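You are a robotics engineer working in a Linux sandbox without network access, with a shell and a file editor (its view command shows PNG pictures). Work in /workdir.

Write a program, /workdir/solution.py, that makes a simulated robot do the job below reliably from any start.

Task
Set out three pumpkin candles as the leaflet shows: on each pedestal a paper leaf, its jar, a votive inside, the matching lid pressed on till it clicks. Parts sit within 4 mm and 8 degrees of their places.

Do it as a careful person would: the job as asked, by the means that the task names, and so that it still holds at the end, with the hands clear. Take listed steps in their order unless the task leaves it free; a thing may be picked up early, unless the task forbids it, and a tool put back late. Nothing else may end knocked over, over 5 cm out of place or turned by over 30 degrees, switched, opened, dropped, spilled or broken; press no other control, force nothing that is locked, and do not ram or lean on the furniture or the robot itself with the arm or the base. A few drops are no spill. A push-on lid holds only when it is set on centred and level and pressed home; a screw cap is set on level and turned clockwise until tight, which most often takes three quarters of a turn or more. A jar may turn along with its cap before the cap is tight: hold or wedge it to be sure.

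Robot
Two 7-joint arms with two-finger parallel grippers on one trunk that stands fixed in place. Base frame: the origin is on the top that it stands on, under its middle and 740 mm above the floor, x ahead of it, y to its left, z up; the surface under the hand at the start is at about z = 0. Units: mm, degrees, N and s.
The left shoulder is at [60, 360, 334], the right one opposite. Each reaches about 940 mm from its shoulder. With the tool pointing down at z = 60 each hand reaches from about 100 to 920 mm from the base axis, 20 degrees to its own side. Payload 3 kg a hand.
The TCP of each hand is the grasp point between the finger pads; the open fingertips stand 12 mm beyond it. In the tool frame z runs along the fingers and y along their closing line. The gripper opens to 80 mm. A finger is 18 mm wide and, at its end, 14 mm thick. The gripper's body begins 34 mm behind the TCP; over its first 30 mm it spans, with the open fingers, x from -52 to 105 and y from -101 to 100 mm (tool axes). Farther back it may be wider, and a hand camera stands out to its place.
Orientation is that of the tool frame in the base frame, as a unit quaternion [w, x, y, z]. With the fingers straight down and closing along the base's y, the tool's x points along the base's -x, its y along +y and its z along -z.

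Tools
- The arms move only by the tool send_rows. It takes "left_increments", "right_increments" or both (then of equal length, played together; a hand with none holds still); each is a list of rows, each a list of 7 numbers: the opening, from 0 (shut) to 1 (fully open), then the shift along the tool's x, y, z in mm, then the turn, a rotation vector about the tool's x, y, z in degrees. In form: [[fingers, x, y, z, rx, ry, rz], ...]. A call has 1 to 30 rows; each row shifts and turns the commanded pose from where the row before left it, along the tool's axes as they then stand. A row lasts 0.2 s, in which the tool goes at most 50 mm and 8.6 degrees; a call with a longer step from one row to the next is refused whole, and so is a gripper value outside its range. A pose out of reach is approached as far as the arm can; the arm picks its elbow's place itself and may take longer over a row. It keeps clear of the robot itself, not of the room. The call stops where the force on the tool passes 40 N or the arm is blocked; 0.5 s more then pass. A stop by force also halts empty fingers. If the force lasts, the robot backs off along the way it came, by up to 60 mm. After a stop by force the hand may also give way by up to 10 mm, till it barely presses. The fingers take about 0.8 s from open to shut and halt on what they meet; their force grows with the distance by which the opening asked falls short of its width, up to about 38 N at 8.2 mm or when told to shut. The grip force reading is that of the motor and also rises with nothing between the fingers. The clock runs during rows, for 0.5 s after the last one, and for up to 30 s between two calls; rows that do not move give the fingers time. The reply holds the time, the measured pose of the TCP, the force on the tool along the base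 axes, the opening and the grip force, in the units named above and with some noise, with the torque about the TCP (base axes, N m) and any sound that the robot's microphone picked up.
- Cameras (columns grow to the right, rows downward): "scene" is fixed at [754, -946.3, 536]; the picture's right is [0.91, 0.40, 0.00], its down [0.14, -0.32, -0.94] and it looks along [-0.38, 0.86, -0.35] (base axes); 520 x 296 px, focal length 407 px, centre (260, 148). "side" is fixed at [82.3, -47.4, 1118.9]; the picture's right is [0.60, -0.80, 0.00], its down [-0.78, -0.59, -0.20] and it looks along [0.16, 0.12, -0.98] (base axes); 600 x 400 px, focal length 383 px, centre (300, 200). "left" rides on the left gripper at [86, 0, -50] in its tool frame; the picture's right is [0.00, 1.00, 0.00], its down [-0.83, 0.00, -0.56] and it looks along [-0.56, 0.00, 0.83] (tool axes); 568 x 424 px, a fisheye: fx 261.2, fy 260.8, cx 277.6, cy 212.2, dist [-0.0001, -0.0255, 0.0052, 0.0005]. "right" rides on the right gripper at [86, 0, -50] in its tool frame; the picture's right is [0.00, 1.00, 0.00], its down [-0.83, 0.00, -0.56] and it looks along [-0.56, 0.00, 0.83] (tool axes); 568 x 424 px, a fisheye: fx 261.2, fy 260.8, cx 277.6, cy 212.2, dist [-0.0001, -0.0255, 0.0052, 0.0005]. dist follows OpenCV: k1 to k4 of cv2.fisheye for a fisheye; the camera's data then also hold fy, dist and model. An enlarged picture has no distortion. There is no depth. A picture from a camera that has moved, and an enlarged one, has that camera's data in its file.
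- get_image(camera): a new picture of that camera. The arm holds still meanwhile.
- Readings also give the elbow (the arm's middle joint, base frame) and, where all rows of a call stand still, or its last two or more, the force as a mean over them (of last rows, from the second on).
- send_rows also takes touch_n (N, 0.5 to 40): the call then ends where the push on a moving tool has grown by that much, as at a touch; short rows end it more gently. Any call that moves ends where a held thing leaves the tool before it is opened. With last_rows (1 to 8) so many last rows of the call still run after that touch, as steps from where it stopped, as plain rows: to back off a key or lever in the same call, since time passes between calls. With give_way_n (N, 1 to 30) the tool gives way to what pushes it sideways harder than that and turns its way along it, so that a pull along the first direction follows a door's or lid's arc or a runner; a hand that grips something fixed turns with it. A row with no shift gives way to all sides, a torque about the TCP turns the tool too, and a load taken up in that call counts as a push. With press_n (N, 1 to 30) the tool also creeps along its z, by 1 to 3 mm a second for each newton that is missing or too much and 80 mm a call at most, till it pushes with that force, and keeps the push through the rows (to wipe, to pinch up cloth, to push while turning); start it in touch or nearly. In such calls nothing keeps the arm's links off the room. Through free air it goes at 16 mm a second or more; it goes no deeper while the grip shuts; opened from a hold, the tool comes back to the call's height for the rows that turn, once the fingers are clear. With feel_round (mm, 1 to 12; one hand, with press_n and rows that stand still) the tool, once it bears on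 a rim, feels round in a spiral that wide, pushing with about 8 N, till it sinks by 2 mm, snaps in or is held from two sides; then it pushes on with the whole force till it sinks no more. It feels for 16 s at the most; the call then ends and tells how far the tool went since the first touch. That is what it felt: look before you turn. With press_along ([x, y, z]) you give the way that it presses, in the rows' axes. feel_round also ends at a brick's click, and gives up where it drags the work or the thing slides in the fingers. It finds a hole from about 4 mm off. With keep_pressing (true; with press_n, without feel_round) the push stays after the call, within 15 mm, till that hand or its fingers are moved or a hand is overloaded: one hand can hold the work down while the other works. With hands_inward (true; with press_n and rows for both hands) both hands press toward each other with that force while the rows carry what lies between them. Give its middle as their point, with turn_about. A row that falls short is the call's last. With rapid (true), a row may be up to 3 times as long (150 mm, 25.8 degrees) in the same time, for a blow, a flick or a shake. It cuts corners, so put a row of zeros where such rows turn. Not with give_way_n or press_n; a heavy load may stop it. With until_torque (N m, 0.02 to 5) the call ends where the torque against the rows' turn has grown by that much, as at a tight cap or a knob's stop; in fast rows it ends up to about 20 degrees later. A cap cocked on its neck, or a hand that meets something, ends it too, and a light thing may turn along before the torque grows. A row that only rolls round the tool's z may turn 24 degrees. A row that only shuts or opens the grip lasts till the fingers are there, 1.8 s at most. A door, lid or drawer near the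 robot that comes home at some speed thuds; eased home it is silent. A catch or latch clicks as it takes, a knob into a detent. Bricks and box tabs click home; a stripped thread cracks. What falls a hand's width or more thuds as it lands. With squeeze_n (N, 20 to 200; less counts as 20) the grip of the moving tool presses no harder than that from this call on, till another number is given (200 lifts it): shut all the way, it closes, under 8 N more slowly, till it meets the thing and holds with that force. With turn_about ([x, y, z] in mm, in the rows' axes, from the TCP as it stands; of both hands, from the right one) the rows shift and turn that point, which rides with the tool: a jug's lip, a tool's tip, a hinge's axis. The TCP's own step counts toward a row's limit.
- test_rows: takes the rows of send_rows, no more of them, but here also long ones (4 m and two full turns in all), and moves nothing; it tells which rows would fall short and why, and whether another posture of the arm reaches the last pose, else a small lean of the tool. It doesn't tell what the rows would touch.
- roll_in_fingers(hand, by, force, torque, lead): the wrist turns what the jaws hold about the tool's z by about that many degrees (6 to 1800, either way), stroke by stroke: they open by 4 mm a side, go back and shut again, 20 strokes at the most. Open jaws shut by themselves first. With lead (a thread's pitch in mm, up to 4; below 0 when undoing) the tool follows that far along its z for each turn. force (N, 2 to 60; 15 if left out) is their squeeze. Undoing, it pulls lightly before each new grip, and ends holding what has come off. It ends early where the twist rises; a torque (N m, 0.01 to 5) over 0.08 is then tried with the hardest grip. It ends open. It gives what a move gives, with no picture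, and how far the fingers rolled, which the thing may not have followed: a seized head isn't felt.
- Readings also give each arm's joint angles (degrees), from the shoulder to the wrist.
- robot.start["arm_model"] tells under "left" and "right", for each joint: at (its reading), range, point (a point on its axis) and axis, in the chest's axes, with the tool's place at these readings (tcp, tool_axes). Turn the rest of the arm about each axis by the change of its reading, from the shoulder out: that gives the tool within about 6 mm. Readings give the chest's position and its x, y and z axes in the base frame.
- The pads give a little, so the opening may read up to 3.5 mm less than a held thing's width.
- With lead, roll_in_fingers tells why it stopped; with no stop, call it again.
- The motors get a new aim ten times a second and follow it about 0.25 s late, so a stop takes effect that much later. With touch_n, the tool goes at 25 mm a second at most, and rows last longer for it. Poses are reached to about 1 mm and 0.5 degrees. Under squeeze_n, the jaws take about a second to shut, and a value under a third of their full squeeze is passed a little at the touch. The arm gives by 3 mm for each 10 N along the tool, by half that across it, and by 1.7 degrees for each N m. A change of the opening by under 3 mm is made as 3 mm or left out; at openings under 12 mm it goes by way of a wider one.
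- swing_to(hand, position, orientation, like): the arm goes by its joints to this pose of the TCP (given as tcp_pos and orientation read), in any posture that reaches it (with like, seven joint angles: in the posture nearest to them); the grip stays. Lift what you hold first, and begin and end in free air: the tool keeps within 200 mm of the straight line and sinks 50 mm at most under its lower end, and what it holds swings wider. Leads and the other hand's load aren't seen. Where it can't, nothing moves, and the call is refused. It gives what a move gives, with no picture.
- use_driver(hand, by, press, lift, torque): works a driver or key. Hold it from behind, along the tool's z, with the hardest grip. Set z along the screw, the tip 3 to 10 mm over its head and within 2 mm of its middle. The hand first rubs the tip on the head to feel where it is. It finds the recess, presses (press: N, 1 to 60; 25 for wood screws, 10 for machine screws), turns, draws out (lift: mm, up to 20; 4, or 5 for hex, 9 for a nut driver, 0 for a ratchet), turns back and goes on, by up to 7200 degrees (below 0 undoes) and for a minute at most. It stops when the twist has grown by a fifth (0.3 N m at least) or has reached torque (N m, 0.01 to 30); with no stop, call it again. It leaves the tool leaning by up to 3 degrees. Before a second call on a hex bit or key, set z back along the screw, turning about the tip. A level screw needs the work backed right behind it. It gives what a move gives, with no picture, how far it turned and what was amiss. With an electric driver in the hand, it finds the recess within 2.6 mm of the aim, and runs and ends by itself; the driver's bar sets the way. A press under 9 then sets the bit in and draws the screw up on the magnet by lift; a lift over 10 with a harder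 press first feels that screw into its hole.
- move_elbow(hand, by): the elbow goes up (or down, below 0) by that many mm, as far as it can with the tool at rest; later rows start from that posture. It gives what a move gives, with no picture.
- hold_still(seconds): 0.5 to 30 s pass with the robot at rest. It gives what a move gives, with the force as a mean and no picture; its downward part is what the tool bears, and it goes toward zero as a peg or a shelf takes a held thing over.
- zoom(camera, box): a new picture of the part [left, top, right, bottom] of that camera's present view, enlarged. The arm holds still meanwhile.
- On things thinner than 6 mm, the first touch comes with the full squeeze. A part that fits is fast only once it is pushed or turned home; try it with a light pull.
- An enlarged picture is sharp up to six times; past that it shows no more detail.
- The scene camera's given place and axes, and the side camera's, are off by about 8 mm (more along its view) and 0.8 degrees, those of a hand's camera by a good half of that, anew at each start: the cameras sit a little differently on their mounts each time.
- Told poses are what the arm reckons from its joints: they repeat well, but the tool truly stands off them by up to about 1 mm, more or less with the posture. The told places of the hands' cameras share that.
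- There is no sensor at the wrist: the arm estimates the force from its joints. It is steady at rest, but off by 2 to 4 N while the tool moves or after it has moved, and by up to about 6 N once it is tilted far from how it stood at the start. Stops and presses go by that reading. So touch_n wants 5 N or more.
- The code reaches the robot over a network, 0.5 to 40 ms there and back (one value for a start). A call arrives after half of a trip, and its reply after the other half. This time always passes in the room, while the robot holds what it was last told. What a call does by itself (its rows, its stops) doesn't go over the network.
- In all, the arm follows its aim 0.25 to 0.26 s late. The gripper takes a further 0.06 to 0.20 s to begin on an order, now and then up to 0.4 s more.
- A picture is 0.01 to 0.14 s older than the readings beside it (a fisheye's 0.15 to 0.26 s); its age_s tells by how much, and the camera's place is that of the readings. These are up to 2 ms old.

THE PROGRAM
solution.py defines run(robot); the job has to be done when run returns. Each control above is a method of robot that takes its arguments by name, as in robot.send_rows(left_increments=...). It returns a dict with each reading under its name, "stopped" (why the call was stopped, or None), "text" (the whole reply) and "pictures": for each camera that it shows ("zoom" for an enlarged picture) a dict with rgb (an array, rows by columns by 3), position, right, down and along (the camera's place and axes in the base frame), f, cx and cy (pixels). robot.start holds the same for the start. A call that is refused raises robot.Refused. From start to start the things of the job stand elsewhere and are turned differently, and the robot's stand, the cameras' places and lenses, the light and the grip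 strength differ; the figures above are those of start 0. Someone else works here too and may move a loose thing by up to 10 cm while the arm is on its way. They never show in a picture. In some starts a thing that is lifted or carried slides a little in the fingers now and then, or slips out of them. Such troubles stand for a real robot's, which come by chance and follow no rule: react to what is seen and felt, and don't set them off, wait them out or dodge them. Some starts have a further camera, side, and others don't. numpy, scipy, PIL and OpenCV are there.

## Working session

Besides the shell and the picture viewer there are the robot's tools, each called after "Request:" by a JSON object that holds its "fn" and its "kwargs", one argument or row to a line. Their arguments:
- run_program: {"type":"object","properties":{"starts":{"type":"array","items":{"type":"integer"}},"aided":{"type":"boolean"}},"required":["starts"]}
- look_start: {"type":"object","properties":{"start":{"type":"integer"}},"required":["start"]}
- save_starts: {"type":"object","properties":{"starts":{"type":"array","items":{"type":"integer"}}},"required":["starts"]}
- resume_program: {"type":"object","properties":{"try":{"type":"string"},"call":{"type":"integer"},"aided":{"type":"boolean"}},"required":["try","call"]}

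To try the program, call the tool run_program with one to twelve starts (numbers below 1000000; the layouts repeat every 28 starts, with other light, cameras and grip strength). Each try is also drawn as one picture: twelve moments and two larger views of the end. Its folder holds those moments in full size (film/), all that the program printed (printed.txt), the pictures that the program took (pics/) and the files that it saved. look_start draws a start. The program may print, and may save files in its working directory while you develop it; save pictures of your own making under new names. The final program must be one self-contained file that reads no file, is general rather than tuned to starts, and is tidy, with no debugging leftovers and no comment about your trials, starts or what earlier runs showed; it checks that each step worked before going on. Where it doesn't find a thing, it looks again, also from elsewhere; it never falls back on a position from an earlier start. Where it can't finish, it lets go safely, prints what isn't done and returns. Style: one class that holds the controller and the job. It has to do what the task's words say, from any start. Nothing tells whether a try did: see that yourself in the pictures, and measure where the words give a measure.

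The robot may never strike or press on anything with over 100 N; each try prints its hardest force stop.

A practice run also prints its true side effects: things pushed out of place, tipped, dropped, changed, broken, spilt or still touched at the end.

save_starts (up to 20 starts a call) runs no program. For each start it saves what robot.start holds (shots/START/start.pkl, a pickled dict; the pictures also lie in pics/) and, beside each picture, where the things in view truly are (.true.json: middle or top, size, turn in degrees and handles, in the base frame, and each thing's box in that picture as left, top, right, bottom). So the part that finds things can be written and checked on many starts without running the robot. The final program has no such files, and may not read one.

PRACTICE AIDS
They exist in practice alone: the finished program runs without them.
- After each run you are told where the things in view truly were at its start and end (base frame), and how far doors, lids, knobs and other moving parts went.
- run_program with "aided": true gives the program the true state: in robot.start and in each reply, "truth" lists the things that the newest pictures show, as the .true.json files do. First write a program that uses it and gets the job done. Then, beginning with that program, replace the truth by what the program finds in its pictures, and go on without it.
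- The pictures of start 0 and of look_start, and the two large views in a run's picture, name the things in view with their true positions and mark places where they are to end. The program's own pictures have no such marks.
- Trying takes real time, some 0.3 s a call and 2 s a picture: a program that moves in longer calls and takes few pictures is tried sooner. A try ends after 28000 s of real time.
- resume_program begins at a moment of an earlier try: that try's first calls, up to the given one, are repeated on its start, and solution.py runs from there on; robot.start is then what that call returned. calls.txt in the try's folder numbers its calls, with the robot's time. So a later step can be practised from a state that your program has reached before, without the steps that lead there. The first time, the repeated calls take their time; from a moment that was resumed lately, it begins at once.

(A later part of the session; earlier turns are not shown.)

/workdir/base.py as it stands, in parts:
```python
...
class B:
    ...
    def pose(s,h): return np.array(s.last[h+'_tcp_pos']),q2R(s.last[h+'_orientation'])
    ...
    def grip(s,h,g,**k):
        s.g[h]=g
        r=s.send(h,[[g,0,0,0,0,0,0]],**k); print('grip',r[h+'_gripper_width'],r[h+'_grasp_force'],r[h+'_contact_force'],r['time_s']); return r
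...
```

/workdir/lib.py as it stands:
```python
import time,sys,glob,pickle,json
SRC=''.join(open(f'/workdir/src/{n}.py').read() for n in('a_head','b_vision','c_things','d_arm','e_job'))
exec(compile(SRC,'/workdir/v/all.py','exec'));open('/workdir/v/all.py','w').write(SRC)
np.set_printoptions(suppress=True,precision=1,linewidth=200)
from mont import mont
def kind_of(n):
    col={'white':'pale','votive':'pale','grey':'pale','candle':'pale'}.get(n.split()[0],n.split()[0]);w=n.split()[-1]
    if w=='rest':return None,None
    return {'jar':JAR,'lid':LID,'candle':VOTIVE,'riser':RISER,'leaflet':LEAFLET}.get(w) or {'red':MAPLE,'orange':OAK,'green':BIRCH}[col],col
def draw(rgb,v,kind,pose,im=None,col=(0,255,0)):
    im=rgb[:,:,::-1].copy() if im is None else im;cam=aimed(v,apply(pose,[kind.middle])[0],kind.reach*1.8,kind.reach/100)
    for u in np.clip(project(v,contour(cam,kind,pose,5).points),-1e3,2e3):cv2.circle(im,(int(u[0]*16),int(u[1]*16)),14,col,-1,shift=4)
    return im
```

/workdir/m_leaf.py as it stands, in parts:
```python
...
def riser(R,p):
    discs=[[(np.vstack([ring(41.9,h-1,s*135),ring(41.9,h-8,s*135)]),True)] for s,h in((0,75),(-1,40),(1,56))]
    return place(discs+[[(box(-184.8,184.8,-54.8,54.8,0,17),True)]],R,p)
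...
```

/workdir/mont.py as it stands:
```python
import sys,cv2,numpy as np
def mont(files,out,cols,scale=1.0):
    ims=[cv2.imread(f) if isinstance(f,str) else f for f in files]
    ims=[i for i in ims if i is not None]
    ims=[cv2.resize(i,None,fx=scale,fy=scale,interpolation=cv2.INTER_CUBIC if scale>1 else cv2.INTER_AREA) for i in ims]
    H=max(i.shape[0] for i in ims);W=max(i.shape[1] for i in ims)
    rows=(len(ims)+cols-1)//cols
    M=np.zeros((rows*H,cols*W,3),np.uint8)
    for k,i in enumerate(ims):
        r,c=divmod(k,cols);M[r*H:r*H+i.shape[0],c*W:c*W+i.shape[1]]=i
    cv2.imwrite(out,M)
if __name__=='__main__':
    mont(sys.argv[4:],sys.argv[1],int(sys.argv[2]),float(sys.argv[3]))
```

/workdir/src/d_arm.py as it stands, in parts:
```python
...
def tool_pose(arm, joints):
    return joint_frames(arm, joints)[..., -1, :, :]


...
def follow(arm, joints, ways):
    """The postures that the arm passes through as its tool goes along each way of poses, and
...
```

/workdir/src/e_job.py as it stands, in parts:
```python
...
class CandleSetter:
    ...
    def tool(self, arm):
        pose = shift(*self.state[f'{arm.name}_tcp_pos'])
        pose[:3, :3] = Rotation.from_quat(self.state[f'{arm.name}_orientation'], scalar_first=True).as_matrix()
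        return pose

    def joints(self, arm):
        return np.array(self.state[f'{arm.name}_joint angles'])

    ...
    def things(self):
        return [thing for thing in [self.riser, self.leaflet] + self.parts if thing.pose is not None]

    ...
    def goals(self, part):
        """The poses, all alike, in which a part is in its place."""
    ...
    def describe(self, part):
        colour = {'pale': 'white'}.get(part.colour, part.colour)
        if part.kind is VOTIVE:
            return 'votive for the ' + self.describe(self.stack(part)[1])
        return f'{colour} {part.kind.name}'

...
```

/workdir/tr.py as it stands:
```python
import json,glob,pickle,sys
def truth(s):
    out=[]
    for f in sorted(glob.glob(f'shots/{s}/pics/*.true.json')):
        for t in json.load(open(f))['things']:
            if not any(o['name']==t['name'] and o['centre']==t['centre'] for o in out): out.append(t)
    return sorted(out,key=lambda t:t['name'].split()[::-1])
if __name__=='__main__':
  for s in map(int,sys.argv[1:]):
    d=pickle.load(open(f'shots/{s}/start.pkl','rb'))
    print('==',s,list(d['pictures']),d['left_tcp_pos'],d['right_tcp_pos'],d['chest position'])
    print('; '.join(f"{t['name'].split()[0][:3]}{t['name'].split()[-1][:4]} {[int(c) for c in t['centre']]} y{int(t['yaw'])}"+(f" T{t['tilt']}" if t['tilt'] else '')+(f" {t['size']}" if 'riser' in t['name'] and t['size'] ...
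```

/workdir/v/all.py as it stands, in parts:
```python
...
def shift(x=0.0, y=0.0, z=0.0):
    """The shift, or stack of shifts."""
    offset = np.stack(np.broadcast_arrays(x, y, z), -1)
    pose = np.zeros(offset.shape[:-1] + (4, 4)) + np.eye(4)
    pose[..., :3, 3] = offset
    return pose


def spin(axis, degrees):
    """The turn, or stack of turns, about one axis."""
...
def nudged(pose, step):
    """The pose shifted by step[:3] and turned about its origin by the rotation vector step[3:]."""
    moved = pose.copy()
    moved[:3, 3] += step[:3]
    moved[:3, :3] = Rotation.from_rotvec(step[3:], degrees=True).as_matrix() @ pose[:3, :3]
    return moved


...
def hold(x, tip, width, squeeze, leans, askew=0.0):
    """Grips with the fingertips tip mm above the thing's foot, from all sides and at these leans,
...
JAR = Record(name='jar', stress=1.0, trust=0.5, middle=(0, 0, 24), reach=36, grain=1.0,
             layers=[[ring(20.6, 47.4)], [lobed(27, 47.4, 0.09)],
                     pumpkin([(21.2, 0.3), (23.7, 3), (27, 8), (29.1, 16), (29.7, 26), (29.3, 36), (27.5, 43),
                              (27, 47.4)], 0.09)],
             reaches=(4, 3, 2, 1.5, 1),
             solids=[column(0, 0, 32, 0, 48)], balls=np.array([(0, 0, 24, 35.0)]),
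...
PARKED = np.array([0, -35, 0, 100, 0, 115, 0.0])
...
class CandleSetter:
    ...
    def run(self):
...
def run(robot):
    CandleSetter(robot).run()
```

View /workdir/v/a.png

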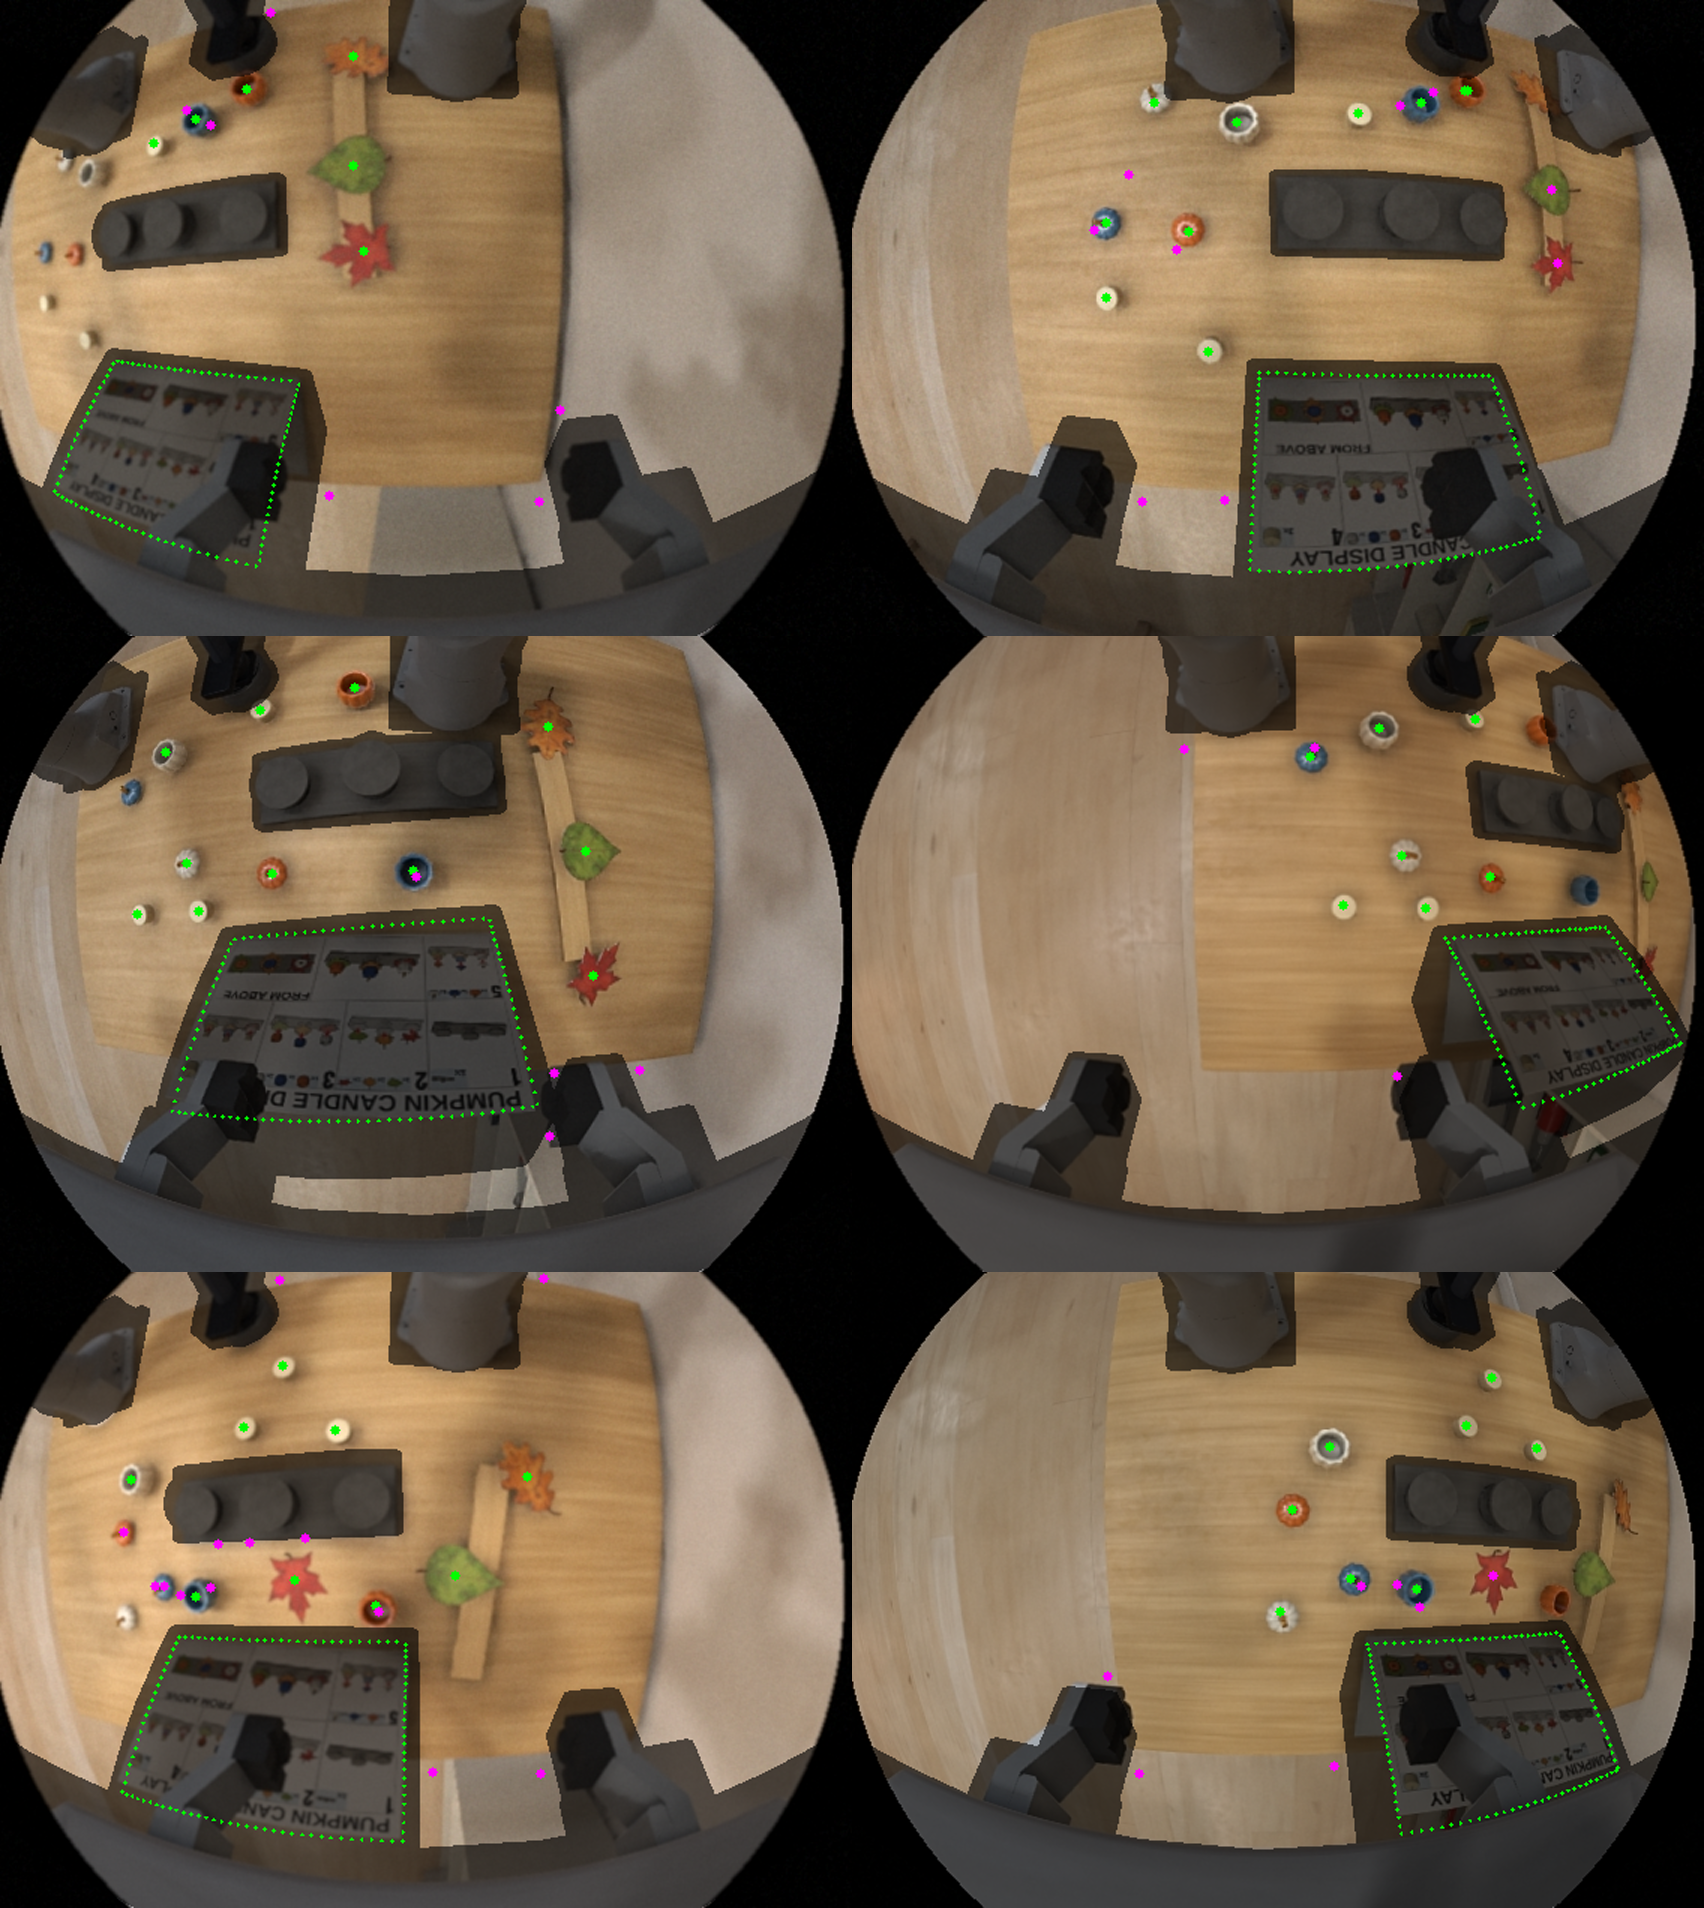

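```bash
cd /workdir && cat > t_plan.py <<'E'
from lib import *
from tr import truth
class Fake:
    Refused=KeyError
    def __init__(s,st):s.start=st;s.st={k:v for k,v in st.items() if k!='pictures'};s.st['stopped']=None;s.t=0;s.n=0
    def set(s,arm,q):
        T=tool_pose(arm,q);h=arm.name;s.st={**s.st,h+'_joint angles':list(q),h+'_tcp_pos':list(T[:3,3]),h+'_orientation':list(Rotation.from_matrix(T[:3,:3]).as_quat(scalar_first=True))}
    def swing_to(s,hand,position,orientation,like):
        arm=s.c.arms[hand=='right'];s.t+=.7+np.abs(s.c.joints(arm)-like).max()/35;s.n+=1;s.set(arm,np.array(like));return s.st
    def test_rows(s,**k):return {'text':'every row is in reach'}
    def send_rows(s,**k):
        for arm in s.c.arms:
            rows=k.get(arm.name+'_increments')
            if not rows:continue
            T=s.c.tool(arm);W=[]
            for r in rows:T=T@nudged(np.eye(4),np.array(r[1:],float));W.append(T)
            q,ok=follow(arm,s.c.joints(arm)[None],np.array(W)[None]);s.set(arm,q[0,-1]);s.t+=.5+.2*len(rows)
            s.st[arm.name+'_gripper_width']=max(rows[-1][0]*80,s.w)
            if 'press_n' in k:s.c.clicked=True
        return s.st
class Sim(CandleSetter):
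    def survey(c):
        for t in c.T:
            k,col=kind_of(t['name'])
            if k is None:continue
            P=shift(*t['centre'][:2],max(0,t['centre'][2]-14) if k.name=='leaf' else 0)@spin(Z,t['yaw'])
            if k.name=='leaf':P=P@shift(3.5)
            if k is JAR and t['tilt']>45:P=shift(*t['centre'][:2])@spin(Z,-70)@shift(-24,0,27)@spin(Y,87)@spin(Z,18)
            th=next(x for x in [c.riser,c.leaflet]+c.parts if x.kind is k and x.colour==col and x.pose is None);th.pose=P
        c.wall=c.riser.pose[1,3]+ 700 if c.riser.pose[1,3]>0 else 582
        for p in c.parts:
            if p.pose is None:p.pose=c.goals(p)[0];p.done=True
        c.raised=[p.pose[:3,3] for p in c.things() if p.pose[2,3]>5]
        for a in c.arms:c.robot.set(a,PARKED)
    def find_at(c,arm,part,pose,slack,level=False):return pose
    def measure_grip(c,arm):pass
    def measure_support(c,arm,part):pass
    def plan(c,part):
        r=super().plan(part);c.robot.w=part.kind.hold.width
        l=np.degrees(np.arccos(np.clip(-r.grip[2,2],-1,1)))
        c.log.append(f"{c.describe(part)[:3]}{part.kind.name[0].upper()}:{r.arm.name[0]}{l:.0f}"+(f"/{r.take:.0f}+{r.leave:.0f}" if r.spots is None else f"/{r.take:.0f}>>"));return r
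for s in map(int,sys.argv[1:]):
    f=Fake(pickle.load(open(f'shots/{s}/start.pkl','rb')));c=f.c=Sim(f);c.T=truth(s);c.log=[];t=time.time();print('==',s,end=' ');c.run()
    print('  ',' '.join(c.log),f'| cpu {time.time()-t:.0f} robot {f.t:.0f} swings {f.n}',flush=True)
E
export OMP_NUM_THREADS=1 OPENBLAS_NUM_THREADS=1; (python t_plan.py $(seq 0 13) > v/p0.txt 2>&1 &  python t_plan.py $(seq 14 27) > v/p1.txt 2>&1; wait); cat v/p0.txt v/p1.txt | cut -c1-330
```

```text
== 0 All three candles are set out.
   redL:l15/1+1 greL:l45/5+3 oraL:l45/6+4 whiJ:r15/3+1 oraJ:l0/0+0 bluJ:r0/0+0 votV:r0/1+2 votV:l0/1+2 votV:l15/2+2 whiL:r0/2+0 oraL:r15/1+0 bluL:r15/2+1 | cpu 7 robot 277 swings 60
== 1 All three candles are set out.
   redL:l15/1+1 greL:l15/1+1 oraL:r45/8+4 whiJ:r0/1+1 oraJ:r0/1+0 bluJ:r15/1+1 votV:r0/1+3 votV:l0/1+2 votV:l15/1+2 whiL:r0/1+1 oraL:r15/2+1 bluL:r0/1+2 | cpu 6 robot 259 swings 50
== 2 white jar: it cannot be set down from this grip
white jar: it cannot be set down from this grip
white jar: it cannot be set down from this grip
orange jar: it cannot be set down from this grip
orange jar: it cannot be set down from this grip
orange jar: it cannot be set down from this grip
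blue jar: it cannot be set down from this grip
blue jar: it cannot be set down from this grip
blue jar: it cannot be set down from this grip
white jar: it cannot be set down from this grip
white jar: it cannot be set down from this grip
white jar: it cannot be set down from this grip
orange jar: it cannot be set down from this grip
orange jar: it cannot be set down from this grip
orange jar: it cannot be set down from this grip
blue jar: it cannot be set down from this grip
blue jar: it cannot be set down from this grip
blue jar: it cannot be set down from this grip
white jar: it cannot be set down from this grip
white jar: it cannot be set down from this grip
white jar: it cannot be set down from this grip
orange jar: it cannot be set down from this grip
orange jar: it cannot be set down from this grip
orange jar: it cannot be set down from this grip
blue jar: it cannot be set down from this grip
blue jar: it cannot be set down from this grip
blue jar: it cannot be set down from this grip
white jar: it cannot be set down from this grip
orange jar: it cannot be set down from this grip
blue jar: it cannot be set down from this grip
Not done: white jar, orange jar, blue jar, votive for the white jar, votive for the orange jar, votive for the blue jar, white lid, orange lid, blue lid
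   redL:l0/0+2 greL:l0/1+1 oraL:l0/1+1 whiJ:r30/4+2 | cpu 6 robot 84 swings 18
== 3 orange jar: it cannot be set down from this grip
orange jar: it cannot be set down from this grip
votive for the orange jar: it cannot be set down from this grip
All three candles are set out.
   redL:l0/0+1 greL:l15/1+1 oraL:l0/4+3 whiJ:l0/0+0 oraJ:r15/2+1 oraJ:r0/0+1 bluJ:r15/2+1 votV:l0/1+2 votV:r15/1+3 votV:r0/1+3 votV:l15/1+2 whiL:l0/2+0 oraL:l0/1+1 bluL:r0/1+0 | cpu 8 robot 316 swings 63
== 4 All three candles are set out.
   redL:l15/1+1 greL:l0/1+1 oraL:l30/4+1 whiJ:r60/10>> whiJ:r0/0+1 oraJ:r0/1+0 bluJ:r0/1+0 votV:r0/1+3 votV:l15/1+2 votV:l15/1+2 whiL:r0/1+1 oraL:r0/1+0 bluL:l15/1+1 | cpu 8 robot 294 swings 68
== 5 blue lid: no grip reaches it and its place
blue lid: no grip reaches it and its place
blue lid: no grip reaches it and its place
blue lid: no grip reaches it and its place
blue lid: no grip reaches it and its place
blue lid: no grip reaches it and its place
blue lid: no grip reaches it and its place
blue lid: no grip reaches it and its place
blue lid: no grip reaches it and its place
blue lid: no grip reaches it and its place
Not done: blue lid
   redL:l0/0+1 greL:l15/2+1 oraL:l15/2+1 whiJ:r0/1+1 oraJ:r0/1+0 bluJ:r0/0+0 votV:r0/0+3 votV:r15/1+2 votV:r15/1+2 whiL:l0/1+1 oraL:r0/0+0 | cpu 9 robot 224 swings 44
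== 6 votive for the orange jar: it cannot be set down from this grip
votive for the orange jar: it cannot be set down from this grip
votive for the orange jar: it cannot be set down from this grip
votive for the blue jar: it cannot be set down from this grip
votive for the blue jar: it cannot be set down from this grip
votive for the blue jar: it cannot be set down from this grip
votive for the orange jar: it cannot be set down from this grip
votive for the orange jar: it cannot be set down from this grip
votive for the orange jar: it cannot be set down from this grip
votive for the blue jar: it cannot be set down from this grip
votive for the blue jar: it cannot be set down from this grip
votive for the blue jar: it cannot be set down from this grip
votive for the orange jar: it cannot be set down from this grip
votive for the orange jar: it cannot be set down from this grip
votive for the orange jar: it cannot be set down from this grip
votive for the blue jar: it cannot be set down from this grip
votive for the blue jar: it cannot be set down from this grip
votive for the blue jar: it cannot be set down from this grip
votive for the orange jar: it cannot be set down from this grip
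votive for the blue jar: it cannot be set down from this grip
white lid: it cannot be set down from this grip
white lid: it cannot be set down from this grip
white lid: it cannot be set down from this grip
white lid: it cannot be set down from this grip
white lid: it cannot be set down from this grip
white lid: it cannot be set down from this grip
white lid: it cannot be set down from this grip
white lid: it cannot be set down from this grip
white lid: it cannot be set down from this grip
white lid: it cannot be set down from this grip
Not done: votive for the orange jar, votive for the blue jar, white lid, orange lid, blue lid
   redL:l0/1+1 greL:r0/1+1 oraL:r15/1+2 whiJ:r0/0+0 oraJ:l0/1+1 bluJ:l0/1+0 votV:l15/3+2 votV:r15/1+3 | cpu 7 robot 164 swings 33
== 7 orange jar: it cannot be set down from this grip
orange jar: it cannot be set down from this grip
orange jar: it cannot be set down from this grip
blue jar: it cannot be set down from this grip
blue jar: it cannot be set down from this grip
blue jar: it cannot be set down from this grip
orange jar: it cannot be set down from this grip
orange jar: it cannot be set down from this grip
orange jar: it cannot be set down from this grip
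blue jar: it cannot be set down from this grip
blue jar: it cannot be set down from this grip
blue jar: it cannot be set down from this grip
orange jar: it cannot be set down from this grip
orange jar: it cannot be set down from this grip
orange jar: it cannot be set down from this grip
blue jar: it cannot be set down from this grip
blue jar: it cannot be set down from this grip
blue jar: it cannot be set down from this grip
orange jar: it cannot be set down from this grip
blue jar: it cannot be set down from this grip
votive for the white jar: it cannot be set down from this grip
votive for the white jar: it cannot be set down from this grip
votive for the white jar: it cannot be set down from this grip
votive for the white jar: it cannot be set down from this grip
votive for the white jar: it cannot be set down from this grip
votive for the white jar: it cannot be set down from this grip
votive for the white jar: it cannot be set down from this grip
votive for the white jar: it cannot be set down from this grip
votive for the white jar: it cannot be set down from this grip
votive for the white jar: it cannot be set down from this grip
Not done: orange jar, blue jar, votive for the white jar, votive for the orange jar, votive for the blue jar, white lid, orange lid, blue lid
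   redL:l0/0+1 greL:r0/1+1 oraL:r0/1+1 whiJ:r0/1+0 oraJ:r15/1+1 | cpu 6 robot 100 swings 19
== 8 All three candles are set out.
   redL:l15/2+1 greL:l0/1+0 oraL:l45/6+3 whiJ:r0/1+1 oraJ:r0/1+0 bluJ:r15/2+1 votV:r0/1+2 votV:l15/2+2 votV:r15/1+2 whiL:r0/3+2 oraL:l0/2+0 bluL:r0/0+0 | cpu 6 robot 260 swings 55
== 9 white jar: it cannot be set down from this grip
white jar: it cannot be set down from this grip
white jar: it cannot be set down from this grip
orange jar: it cannot be set down from this grip
orange jar: it cannot be set down from this grip
orange jar: it cannot be set down from this grip
blue jar: it cannot be set down from this grip
blue jar: it cannot be set down from this grip
blue jar: it cannot be set down from this grip
white jar: it cannot be set down from this grip
white jar: it cannot be set down from this grip
white jar: it cannot be set down from this grip
orange jar: it cannot be set down from this grip
orange jar: it cannot be set down from this grip
orange jar: it cannot be set down from this grip
blue jar: it cannot be set down from this grip
blue jar: it cannot be set down from this grip
blue jar: it cannot be set down from this grip
white jar: it cannot be set down from this grip
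white jar: it cannot be set down from this grip
white jar: it cannot be set down from this grip
orange jar: it cannot be set down from this grip
orange jar: it cannot be set down from this grip
orange jar: it cannot be set down from this grip
blue jar: it cannot be set down from this grip
blue jar: it cannot be set down from this grip
blue jar: it cannot be set down from this grip
white jar: it cannot be set down from this grip
orange jar: it cannot be set down from this grip
blue jar: it cannot be set down from this grip
Not done: white jar, orange jar, blue jar, votive for the white jar, votive for the orange jar, votive for the blue jar, white lid, orange lid, blue lid
   redL:l15/1+1 greL:l0/1+1 oraL:l15/2+4 whiJ:l30/3+2 | cpu 5 robot 83 swings 19
== 10 orange leaf: no grip reaches it and its place
orange leaf: no grip reaches it and its place
orange leaf: no grip reaches it and its place
orange leaf: no grip reaches it and its place
orange leaf: no grip reaches it and its place
orange leaf: no grip reaches it and its place
orange leaf: no grip reaches it and its place
orange leaf: no grip reaches it and its place
orange leaf: no grip reaches it and its place
orange leaf: no grip reaches it and its place
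orange jar: no grip reaches it and its place
orange jar: no grip reaches it and its place
orange jar: no grip reaches it and its place
orange jar: no grip reaches it and its place
orange jar: no grip reaches it and its place
orange jar: no grip reaches it and its place
orange jar: no grip reaches it and its place
orange jar: no grip reaches it and its place
orange jar: no grip reaches it and its place
orange jar: no grip reaches it and its place
Not done: orange leaf, orange jar, blue jar, votive for the orange jar, votive for the blue jar, orange lid, blue lid
   redL:r0/1+1 greL:r0/1+1 whiJ:l15/3+1 votV:l0/1+2 whiL:r60/7+6 | cpu 7 robot 112 swings 25
== 11 All three candles are set out.
   redL:r30/3+3 greL:l0/1+1 oraL:l15/1+1 whiJ:l15/1+1 oraJ:l0/0+0 bluJ:l0/1+0 votV:r15/2+2 votV:r15/1+2 votV:r0/1+2 whiL:r0/1+0 oraL:l0/1+0 bluL:l0/1+0 | cpu 6 robot 259 swings 51
== 12 white jar: it cannot be set down from this grip
white jar: it cannot be set down from this grip
white jar: it cannot be set down from this grip
orange jar: it cannot be set down from this grip
votive for the white jar: it cannot be set down from this grip
votive for the white jar: it cannot be set down from this grip
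votive for the white jar: it cannot be set down from this grip
votive for the orange jar: it cannot be set down from this grip
votive for the orange jar: it cannot be set down from this grip
votive for the orange jar: it cannot be set down from this grip
votive for the blue jar: it cannot be set down from this grip
votive for the blue jar: it cannot be set down from this grip
votive for the blue jar: it cannot be set down from this grip
votive for the white jar: it cannot be set down from this grip
votive for the white jar: it cannot be set down from this grip
votive for the white jar: it cannot be set down from this grip
votive for the orange jar: it cannot be set down from this grip
votive for the orange jar: it cannot be set down from this grip
votive for the orange jar: it cannot be set down from this grip
votive for the blue jar: it cannot be set down from this grip
votive for the blue jar: it cannot be set down from this grip
votive for the blue jar: it cannot be set down from this grip
votive for the white jar: it cannot be set down from this grip
votive for the white jar: it cannot be set down from this grip
votive for the white jar: it cannot be set down from this grip
votive for the orange jar: it cannot be set down from this grip
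votive for the orange jar: it cannot be set down from this grip
votive for the orange jar: it cannot be set down from this grip
votive for the blue jar: it cannot be set down from this grip
votive for the blue jar: it cannot be set down from this grip
votive for the blue jar: it cannot be set down from this grip
votive for the white jar: it cannot be set down from this grip
votive for the orange jar: it cannot be set down from this grip
votive for the blue jar: it cannot be set down from this grip
Not done: votive for the white jar, votive for the orange jar, votive for the blue jar, white lid, orange lid, blue lid
   redL:l0/0+1 greL:l0/1+1 oraL:l15/1+1 whiJ:r15/3+2 oraJ:l15/3+1 bluJ:l45/5+3 whiJ:r0/0+1 votV:l15/2+2 | cpu 8 robot 174 swings 42
== 13 All three candles are set out.
   redL:l15/1+1 greL:l15/1+1 oraL:l15/1+1 whiJ:l28/5+2 oraJ:l30/2+1 bluJ:r0/1+1 votV:r0/1+3 votV:r0/0+2 votV:r0/0+2 whiL:r0/0+1 oraL:l0/1+0 bluL:r0/1+2 | cpu 6 robot 259 swings 49
== 14 All three candles are set out.
   redL:l0/1+1 greL:l0/1+0 oraL:r0/5+1 whiJ:r15/2+1 oraJ:l15/1+1 bluJ:r0/1+0 votV:r0/1+2 votV:l0/1+2 votV:r15/3+2 whiL:l30/3+3 oraL:l0/1+0 bluL:l0/1+0 | cpu 7 robot 278 swings 61
== 15 blue jar: it cannot be set down from this grip
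blue jar: it cannot be set down from this grip
blue jar: it cannot be set down from this grip
blue jar: it cannot be set down from this grip
blue jar: it cannot be set down from this grip
blue jar: it cannot be set down from this grip
blue jar: it cannot be set down from this grip
blue jar: it cannot be set down from this grip
blue jar: it cannot be set down from this grip
blue jar: it cannot be set down from this grip
votive for the white jar: it cannot be set down from this grip
votive for the white jar: it cannot be set down from this grip
votive for the white jar: it cannot be set down from this grip
votive for the orange jar: it cannot be set down from this grip
votive for the orange jar: it cannot be set down from this grip
votive for the orange jar: it cannot be set down from this grip
votive for the white jar: it cannot be set down from this grip
votive for the white jar: it cannot be set down from this grip
votive for the white jar: it cannot be set down from this grip
votive for the orange jar: it cannot be set down from this grip
votive for the orange jar: it cannot be set down from this grip
votive for the orange jar: it cannot be set down from this grip
votive for the white jar: it cannot be set down from this grip
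votive for the white jar: it cannot be set down from this grip
votive for the white jar: it cannot be set down from this grip
votive for the orange jar: it cannot be set down from this grip
votive for the orange jar: it cannot be set down from this grip
votive for the orange jar: it cannot be set down from this grip
votive for the white jar: it cannot be set down from this grip
votive for the orange jar: it cannot be set down from this grip
Not done: blue jar, votive for the white jar, votive for the orange jar, votive for the blue jar, white lid, orange lid, blue lid
   redL:l15/2+2 greL:l45/4+6 oraL:l45/8+5 whiJ:r28/3+2 oraJ:r15/3+1 bluJ:l30/2+2 | cpu 7 robot 141 swings 40
== 16 All three candles are set out.
   redL:l0/1+1 greL:l0/1+0 oraL:r15/7+3 whiJ:r0/1+0 oraJ:r15/2+1 bluJ:l0/1+0 votV:r15/1+2 votV:r30/3+2 votV:l15/1+2 whiL:r0/0+0 oraL:r0/1+0 bluL:r0/1+1 | cpu 6 robot 264 swings 52
== 17 white jar: it cannot be set down from this grip
white jar: it cannot be set down from this grip
white jar: it cannot be set down from this grip
orange jar: it cannot be set down from this grip
orange jar: it cannot be set down from this grip
orange jar: it cannot be set down from this grip
blue jar: it cannot be set down from this grip
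blue jar: it cannot be set down from this grip
blue jar: it cannot be set down from this grip
white jar: it cannot be set down from this grip
white jar: it cannot be set down from this grip
white jar: it cannot be set down from this grip
orange jar: it cannot be set down from this grip
orange jar: it cannot be set down from this grip
orange jar: it cannot be set down from this grip
blue jar: it cannot be set down from this grip
blue jar: it cannot be set down from this grip
blue jar: it cannot be set down from this grip
white jar: it cannot be set down from this grip
white jar: it cannot be set down from this grip
white jar: it cannot be set down from this grip
orange jar: it cannot be set down from this grip
orange jar: it cannot be set down from this grip
orange jar: it cannot be set down from this grip
blue jar: it cannot be set down from this grip
blue jar: it cannot be set down from this grip
blue jar: it cannot be set down from this grip
white jar: it cannot be set down from this grip
orange jar: it cannot be set down from this grip
blue jar: it cannot be set down from this grip
Not done: white jar, orange jar, blue jar, votive for the white jar, votive for the orange jar, votive for the blue jar, white lid, orange lid, blue lid
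   redL:l0/1+1 greL:l0/1+1 oraL:l15/1+3 whiJ:l15/1+1 | cpu 5 robot 84 swings 16
== 18 All three candles are set out.
   redL:l15/1+2 greL:l15/1+1 whiJ:r0/1+1 oraJ:l0/0+0 bluJ:r0/1+0 votV:r0/0+3 votV:r15/1+2 votV:r15/1+2 whiL:r15/4+2 oraL:r15/1+0 bluL:r15/1+1 | cpu 6 robot 233 swings 48
== 19 white jar: it cannot be set down from this grip
white jar: it cannot be set down from this grip
white jar: it cannot be set down from this grip
white jar: it cannot be set down from this grip
white jar: it cannot be set down from this grip
white jar: it cannot be set down from this grip
white jar: it cannot be set down from this grip
white jar: it cannot be set down from this grip
white jar: it cannot be set down from this grip
white jar: it cannot be set down from this grip
votive for the orange jar: it cannot be set down from this grip
votive for the orange jar: it cannot be set down from this grip
votive for the orange jar: it cannot be set down from this grip
votive for the blue jar: it cannot be set down from this grip
votive for the blue jar: it cannot be set down from this grip
votive for the blue jar: it cannot be set down from this grip
votive for the orange jar: it cannot be set down from this grip
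votive for the orange jar: it cannot be set down from this grip
votive for the orange jar: it cannot be set down from this grip
votive for the blue jar: it cannot be set down from this grip
votive for the blue jar: it cannot be set down from this grip
votive for the blue jar: it cannot be set down from this grip
votive for the orange jar: it cannot be set down from this grip
votive for the orange jar: it cannot be set down from this grip
votive for the orange jar: it cannot be set down from this grip
votive for the blue jar: it cannot be set down from this grip
votive for the blue jar: it cannot be set down from this grip
votive for the blue jar: it cannot be set down from this grip
votive for the orange jar: it cannot be set down from this grip
votive for the blue jar: it cannot be set down from this grip
Not done: white jar, votive for the white jar, votive for the orange jar, votive for the blue jar, white lid, orange lid, blue lid
   redL:l45/5+5 greL:l15/3+3 oraL:l45/6+3 whiJ:r30/3+3 oraJ:r30/6+2 bluJ:r0/1+0 whiJ:r15/2+5 | cpu 8 robot 150 swings 40
== 20 All three candles are set out.
   redL:l0/1+1 greL:l0/1+1 oraL:l15/1+1 whiJ:r0/1+1 oraJ:r15/3+1 bluJ:r0/0+0 votV:r0/1+3 votV:l0/1+2 votV:r0/0+2 whiL:r0/1+1 oraL:l15/2+0 bluL:r15/1+1 | cpu 6 robot 264 swings 57
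== 21 votive for the white jar: it cannot be set down from this grip
votive for the white jar: it cannot be set down from this grip
votive for the white jar: it cannot be set down from this grip
votive for the orange jar: it cannot be set down from this grip
votive for the orange jar: it cannot be set down from this grip
votive for the orange jar: it cannot be set down from this grip
votive for the blue jar: it cannot be set down from this grip
votive for the blue jar: it cannot be set down from this grip
votive for the blue jar: it cannot be set down from this grip
votive for the white jar: it cannot be set down from this grip
votive for the white jar: it cannot be set down from this grip
votive for the white jar: it cannot be set down from this grip
votive for the orange jar: it cannot be set down from this grip
votive for the orange jar: it cannot be set down from this grip
votive for the orange jar: it cannot be set down from this grip
votive for the blue jar: it cannot be set down from this grip
votive for the blue jar: it cannot be set down from this grip
votive for the blue jar: it cannot be set down from this grip
votive for the white jar: it cannot be set down from this grip
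votive for the white jar: it cannot be set down from this grip
votive for the white jar: it cannot be set down from this grip
votive for the orange jar: it cannot be set down from this grip
votive for the orange jar: it cannot be set down from this grip
votive for the orange jar: it cannot be set down from this grip
votive for the blue jar: it cannot be set down from this grip
votive for the blue jar: it cannot be set down from this grip
votive for the blue jar: it cannot be set down from this grip
votive for the white jar: it cannot be set down from this grip
votive for the orange jar: it cannot be set down from this grip
votive for the blue jar: it cannot be set down from this grip
Not done: votive for the white jar, votive for the orange jar, votive for the blue jar, white lid, orange lid, blue lid
   redL:l15/1+1 greL:l15/2+1 oraL:l30/2+1 whiJ:r15/1+1 oraJ:l0/1+0 bluJ:l15/1+1 votV:l15/1+3 | cpu 7 robot 137 swings 30
== 22 orange leaf: no grip reaches it and its place
orange leaf: no grip reaches it and its place
orange leaf: no grip reaches it and its place
orange leaf: no grip reaches it and its place
orange leaf: no grip reaches it and its place
orange leaf: no grip reaches it and its place
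orange leaf: no grip reaches it and its place
orange leaf: no grip reaches it and its place
orange leaf: no grip reaches it and its place
orange leaf: no grip reaches it and its place
Not done: orange leaf, blue jar, votive for the blue jar, blue lid
   redL:l0/0+1 greL:l15/1+1 whiJ:l15/1+1 oraJ:r28/3+2 votV:r0/0+2 votV:r15/1+2 whiL:r0/2+0 oraL:r15/1+0 | cpu 6 robot 163 swings 31
== 23 orange leaf: no grip reaches it and its place
orange leaf: no grip reaches it and its place
orange leaf: no grip reaches it and its place
orange leaf: no grip reaches it and its place
orange leaf: no grip reaches it and its place
orange leaf: no grip reaches it and its place
orange leaf: no grip reaches it and its place
orange leaf: no grip reaches it and its place
orange leaf: no grip reaches it and its place
orange leaf: no grip reaches it and its place
votive for the white jar: it cannot be set down from this grip
Not done: orange leaf, blue jar, votive for the blue jar, blue lid
   redL:l0/0+2 greL:r15/2+1 whiJ:l0/0+1 oraJ:l15/3+1 votV:r30/2+3 votV:l0/0+3 votV:l0/0+2 whiL:r30/3+4 oraL:r0/1+3 | cpu 6 robot 203 swings 46
== 24 All three candles are set out.
   redL:l15/1+1 greL:l15/1+1 oraL:l30/3+3 whiJ:r15/2+1 oraJ:l0/0+0 bluJ:r15/2+1 votV:r15/2+3 votV:r0/0+2 votV:r15/2+2 whiL:r28/6+7 oraL:r0/1+0 bluL:r0/6+2 | cpu 5 robot 258 swings 49
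== 25 white jar: it cannot be set down from this grip
All three candles are set out.
   redL:l15/1+1 greL:l0/1+1 oraL:l30/4+1 whiJ:r15/3+2 whiJ:r0/0+1 oraJ:l0/0+0 bluJ:l15/1+1 votV:r0/0+3 votV:r0/0+2 votV:r15/1+2 whiL:r0/1+1 oraL:l0/1+0 bluL:r0/2+0 | cpu 6 robot 298 swings 68
== 26 All three candles are set out.
   redL:l0/0+3 greL:l0/1+1 oraL:l30/3+3 whiJ:l30/2+1 oraJ:r0/1+0 bluJ:r0/1+0 votV:r0/2+3 votV:r15/3+2 votV:r0/1+2 whiL:r0/1+1 oraL:r0/1+0 bluL:r0/0+2 | cpu 6 robot 252 swings 44
== 27 orange leaf: no grip reaches it and its place
orange leaf: no grip reaches it and its place
orange leaf: no grip reaches it and its place
orange leaf: no grip reaches it and its place
orange leaf: no grip reaches it and its place
orange leaf: no grip reaches it and its place
orange leaf: no grip reaches it and its place
orange leaf: no grip reaches it and its place
orange leaf: no grip reaches it and its place
orange leaf: no grip reaches it and its place
white jar: it cannot be set down from this grip
white jar: it cannot be set down from this grip
white jar: it cannot be set down from this grip
orange jar: it cannot be set down from this grip
orange jar: it cannot be set down from this grip
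orange jar: it cannot be set down from this grip
white jar: it cannot be set down from this grip
white jar: it cannot be set down from this grip
white jar: it cannot be set down from this grip
orange jar: it cannot be set down from this grip
orange jar: it cannot be set down from this grip
orange jar: it cannot be set down from this grip
white jar: it cannot be set down from this grip
white jar: it cannot be set down from this grip
white jar: it cannot be set down from this grip
orange jar: it cannot be set down from this grip
orange jar: it cannot be set down from this grip
orange jar: it cannot be set down from this grip
white jar: it cannot be set down from this grip
orange jar: it cannot be set down from this grip
Not done: orange leaf, white jar, orange jar, blue jar, votive for the white jar, votive for the orange jar, votive for the blue jar, white lid, orange lid, blue lid
   redL:l15/1+1 greL:l0/1+1 whiJ:l15/1+1 | cpu 6 robot 59 swings 15
```

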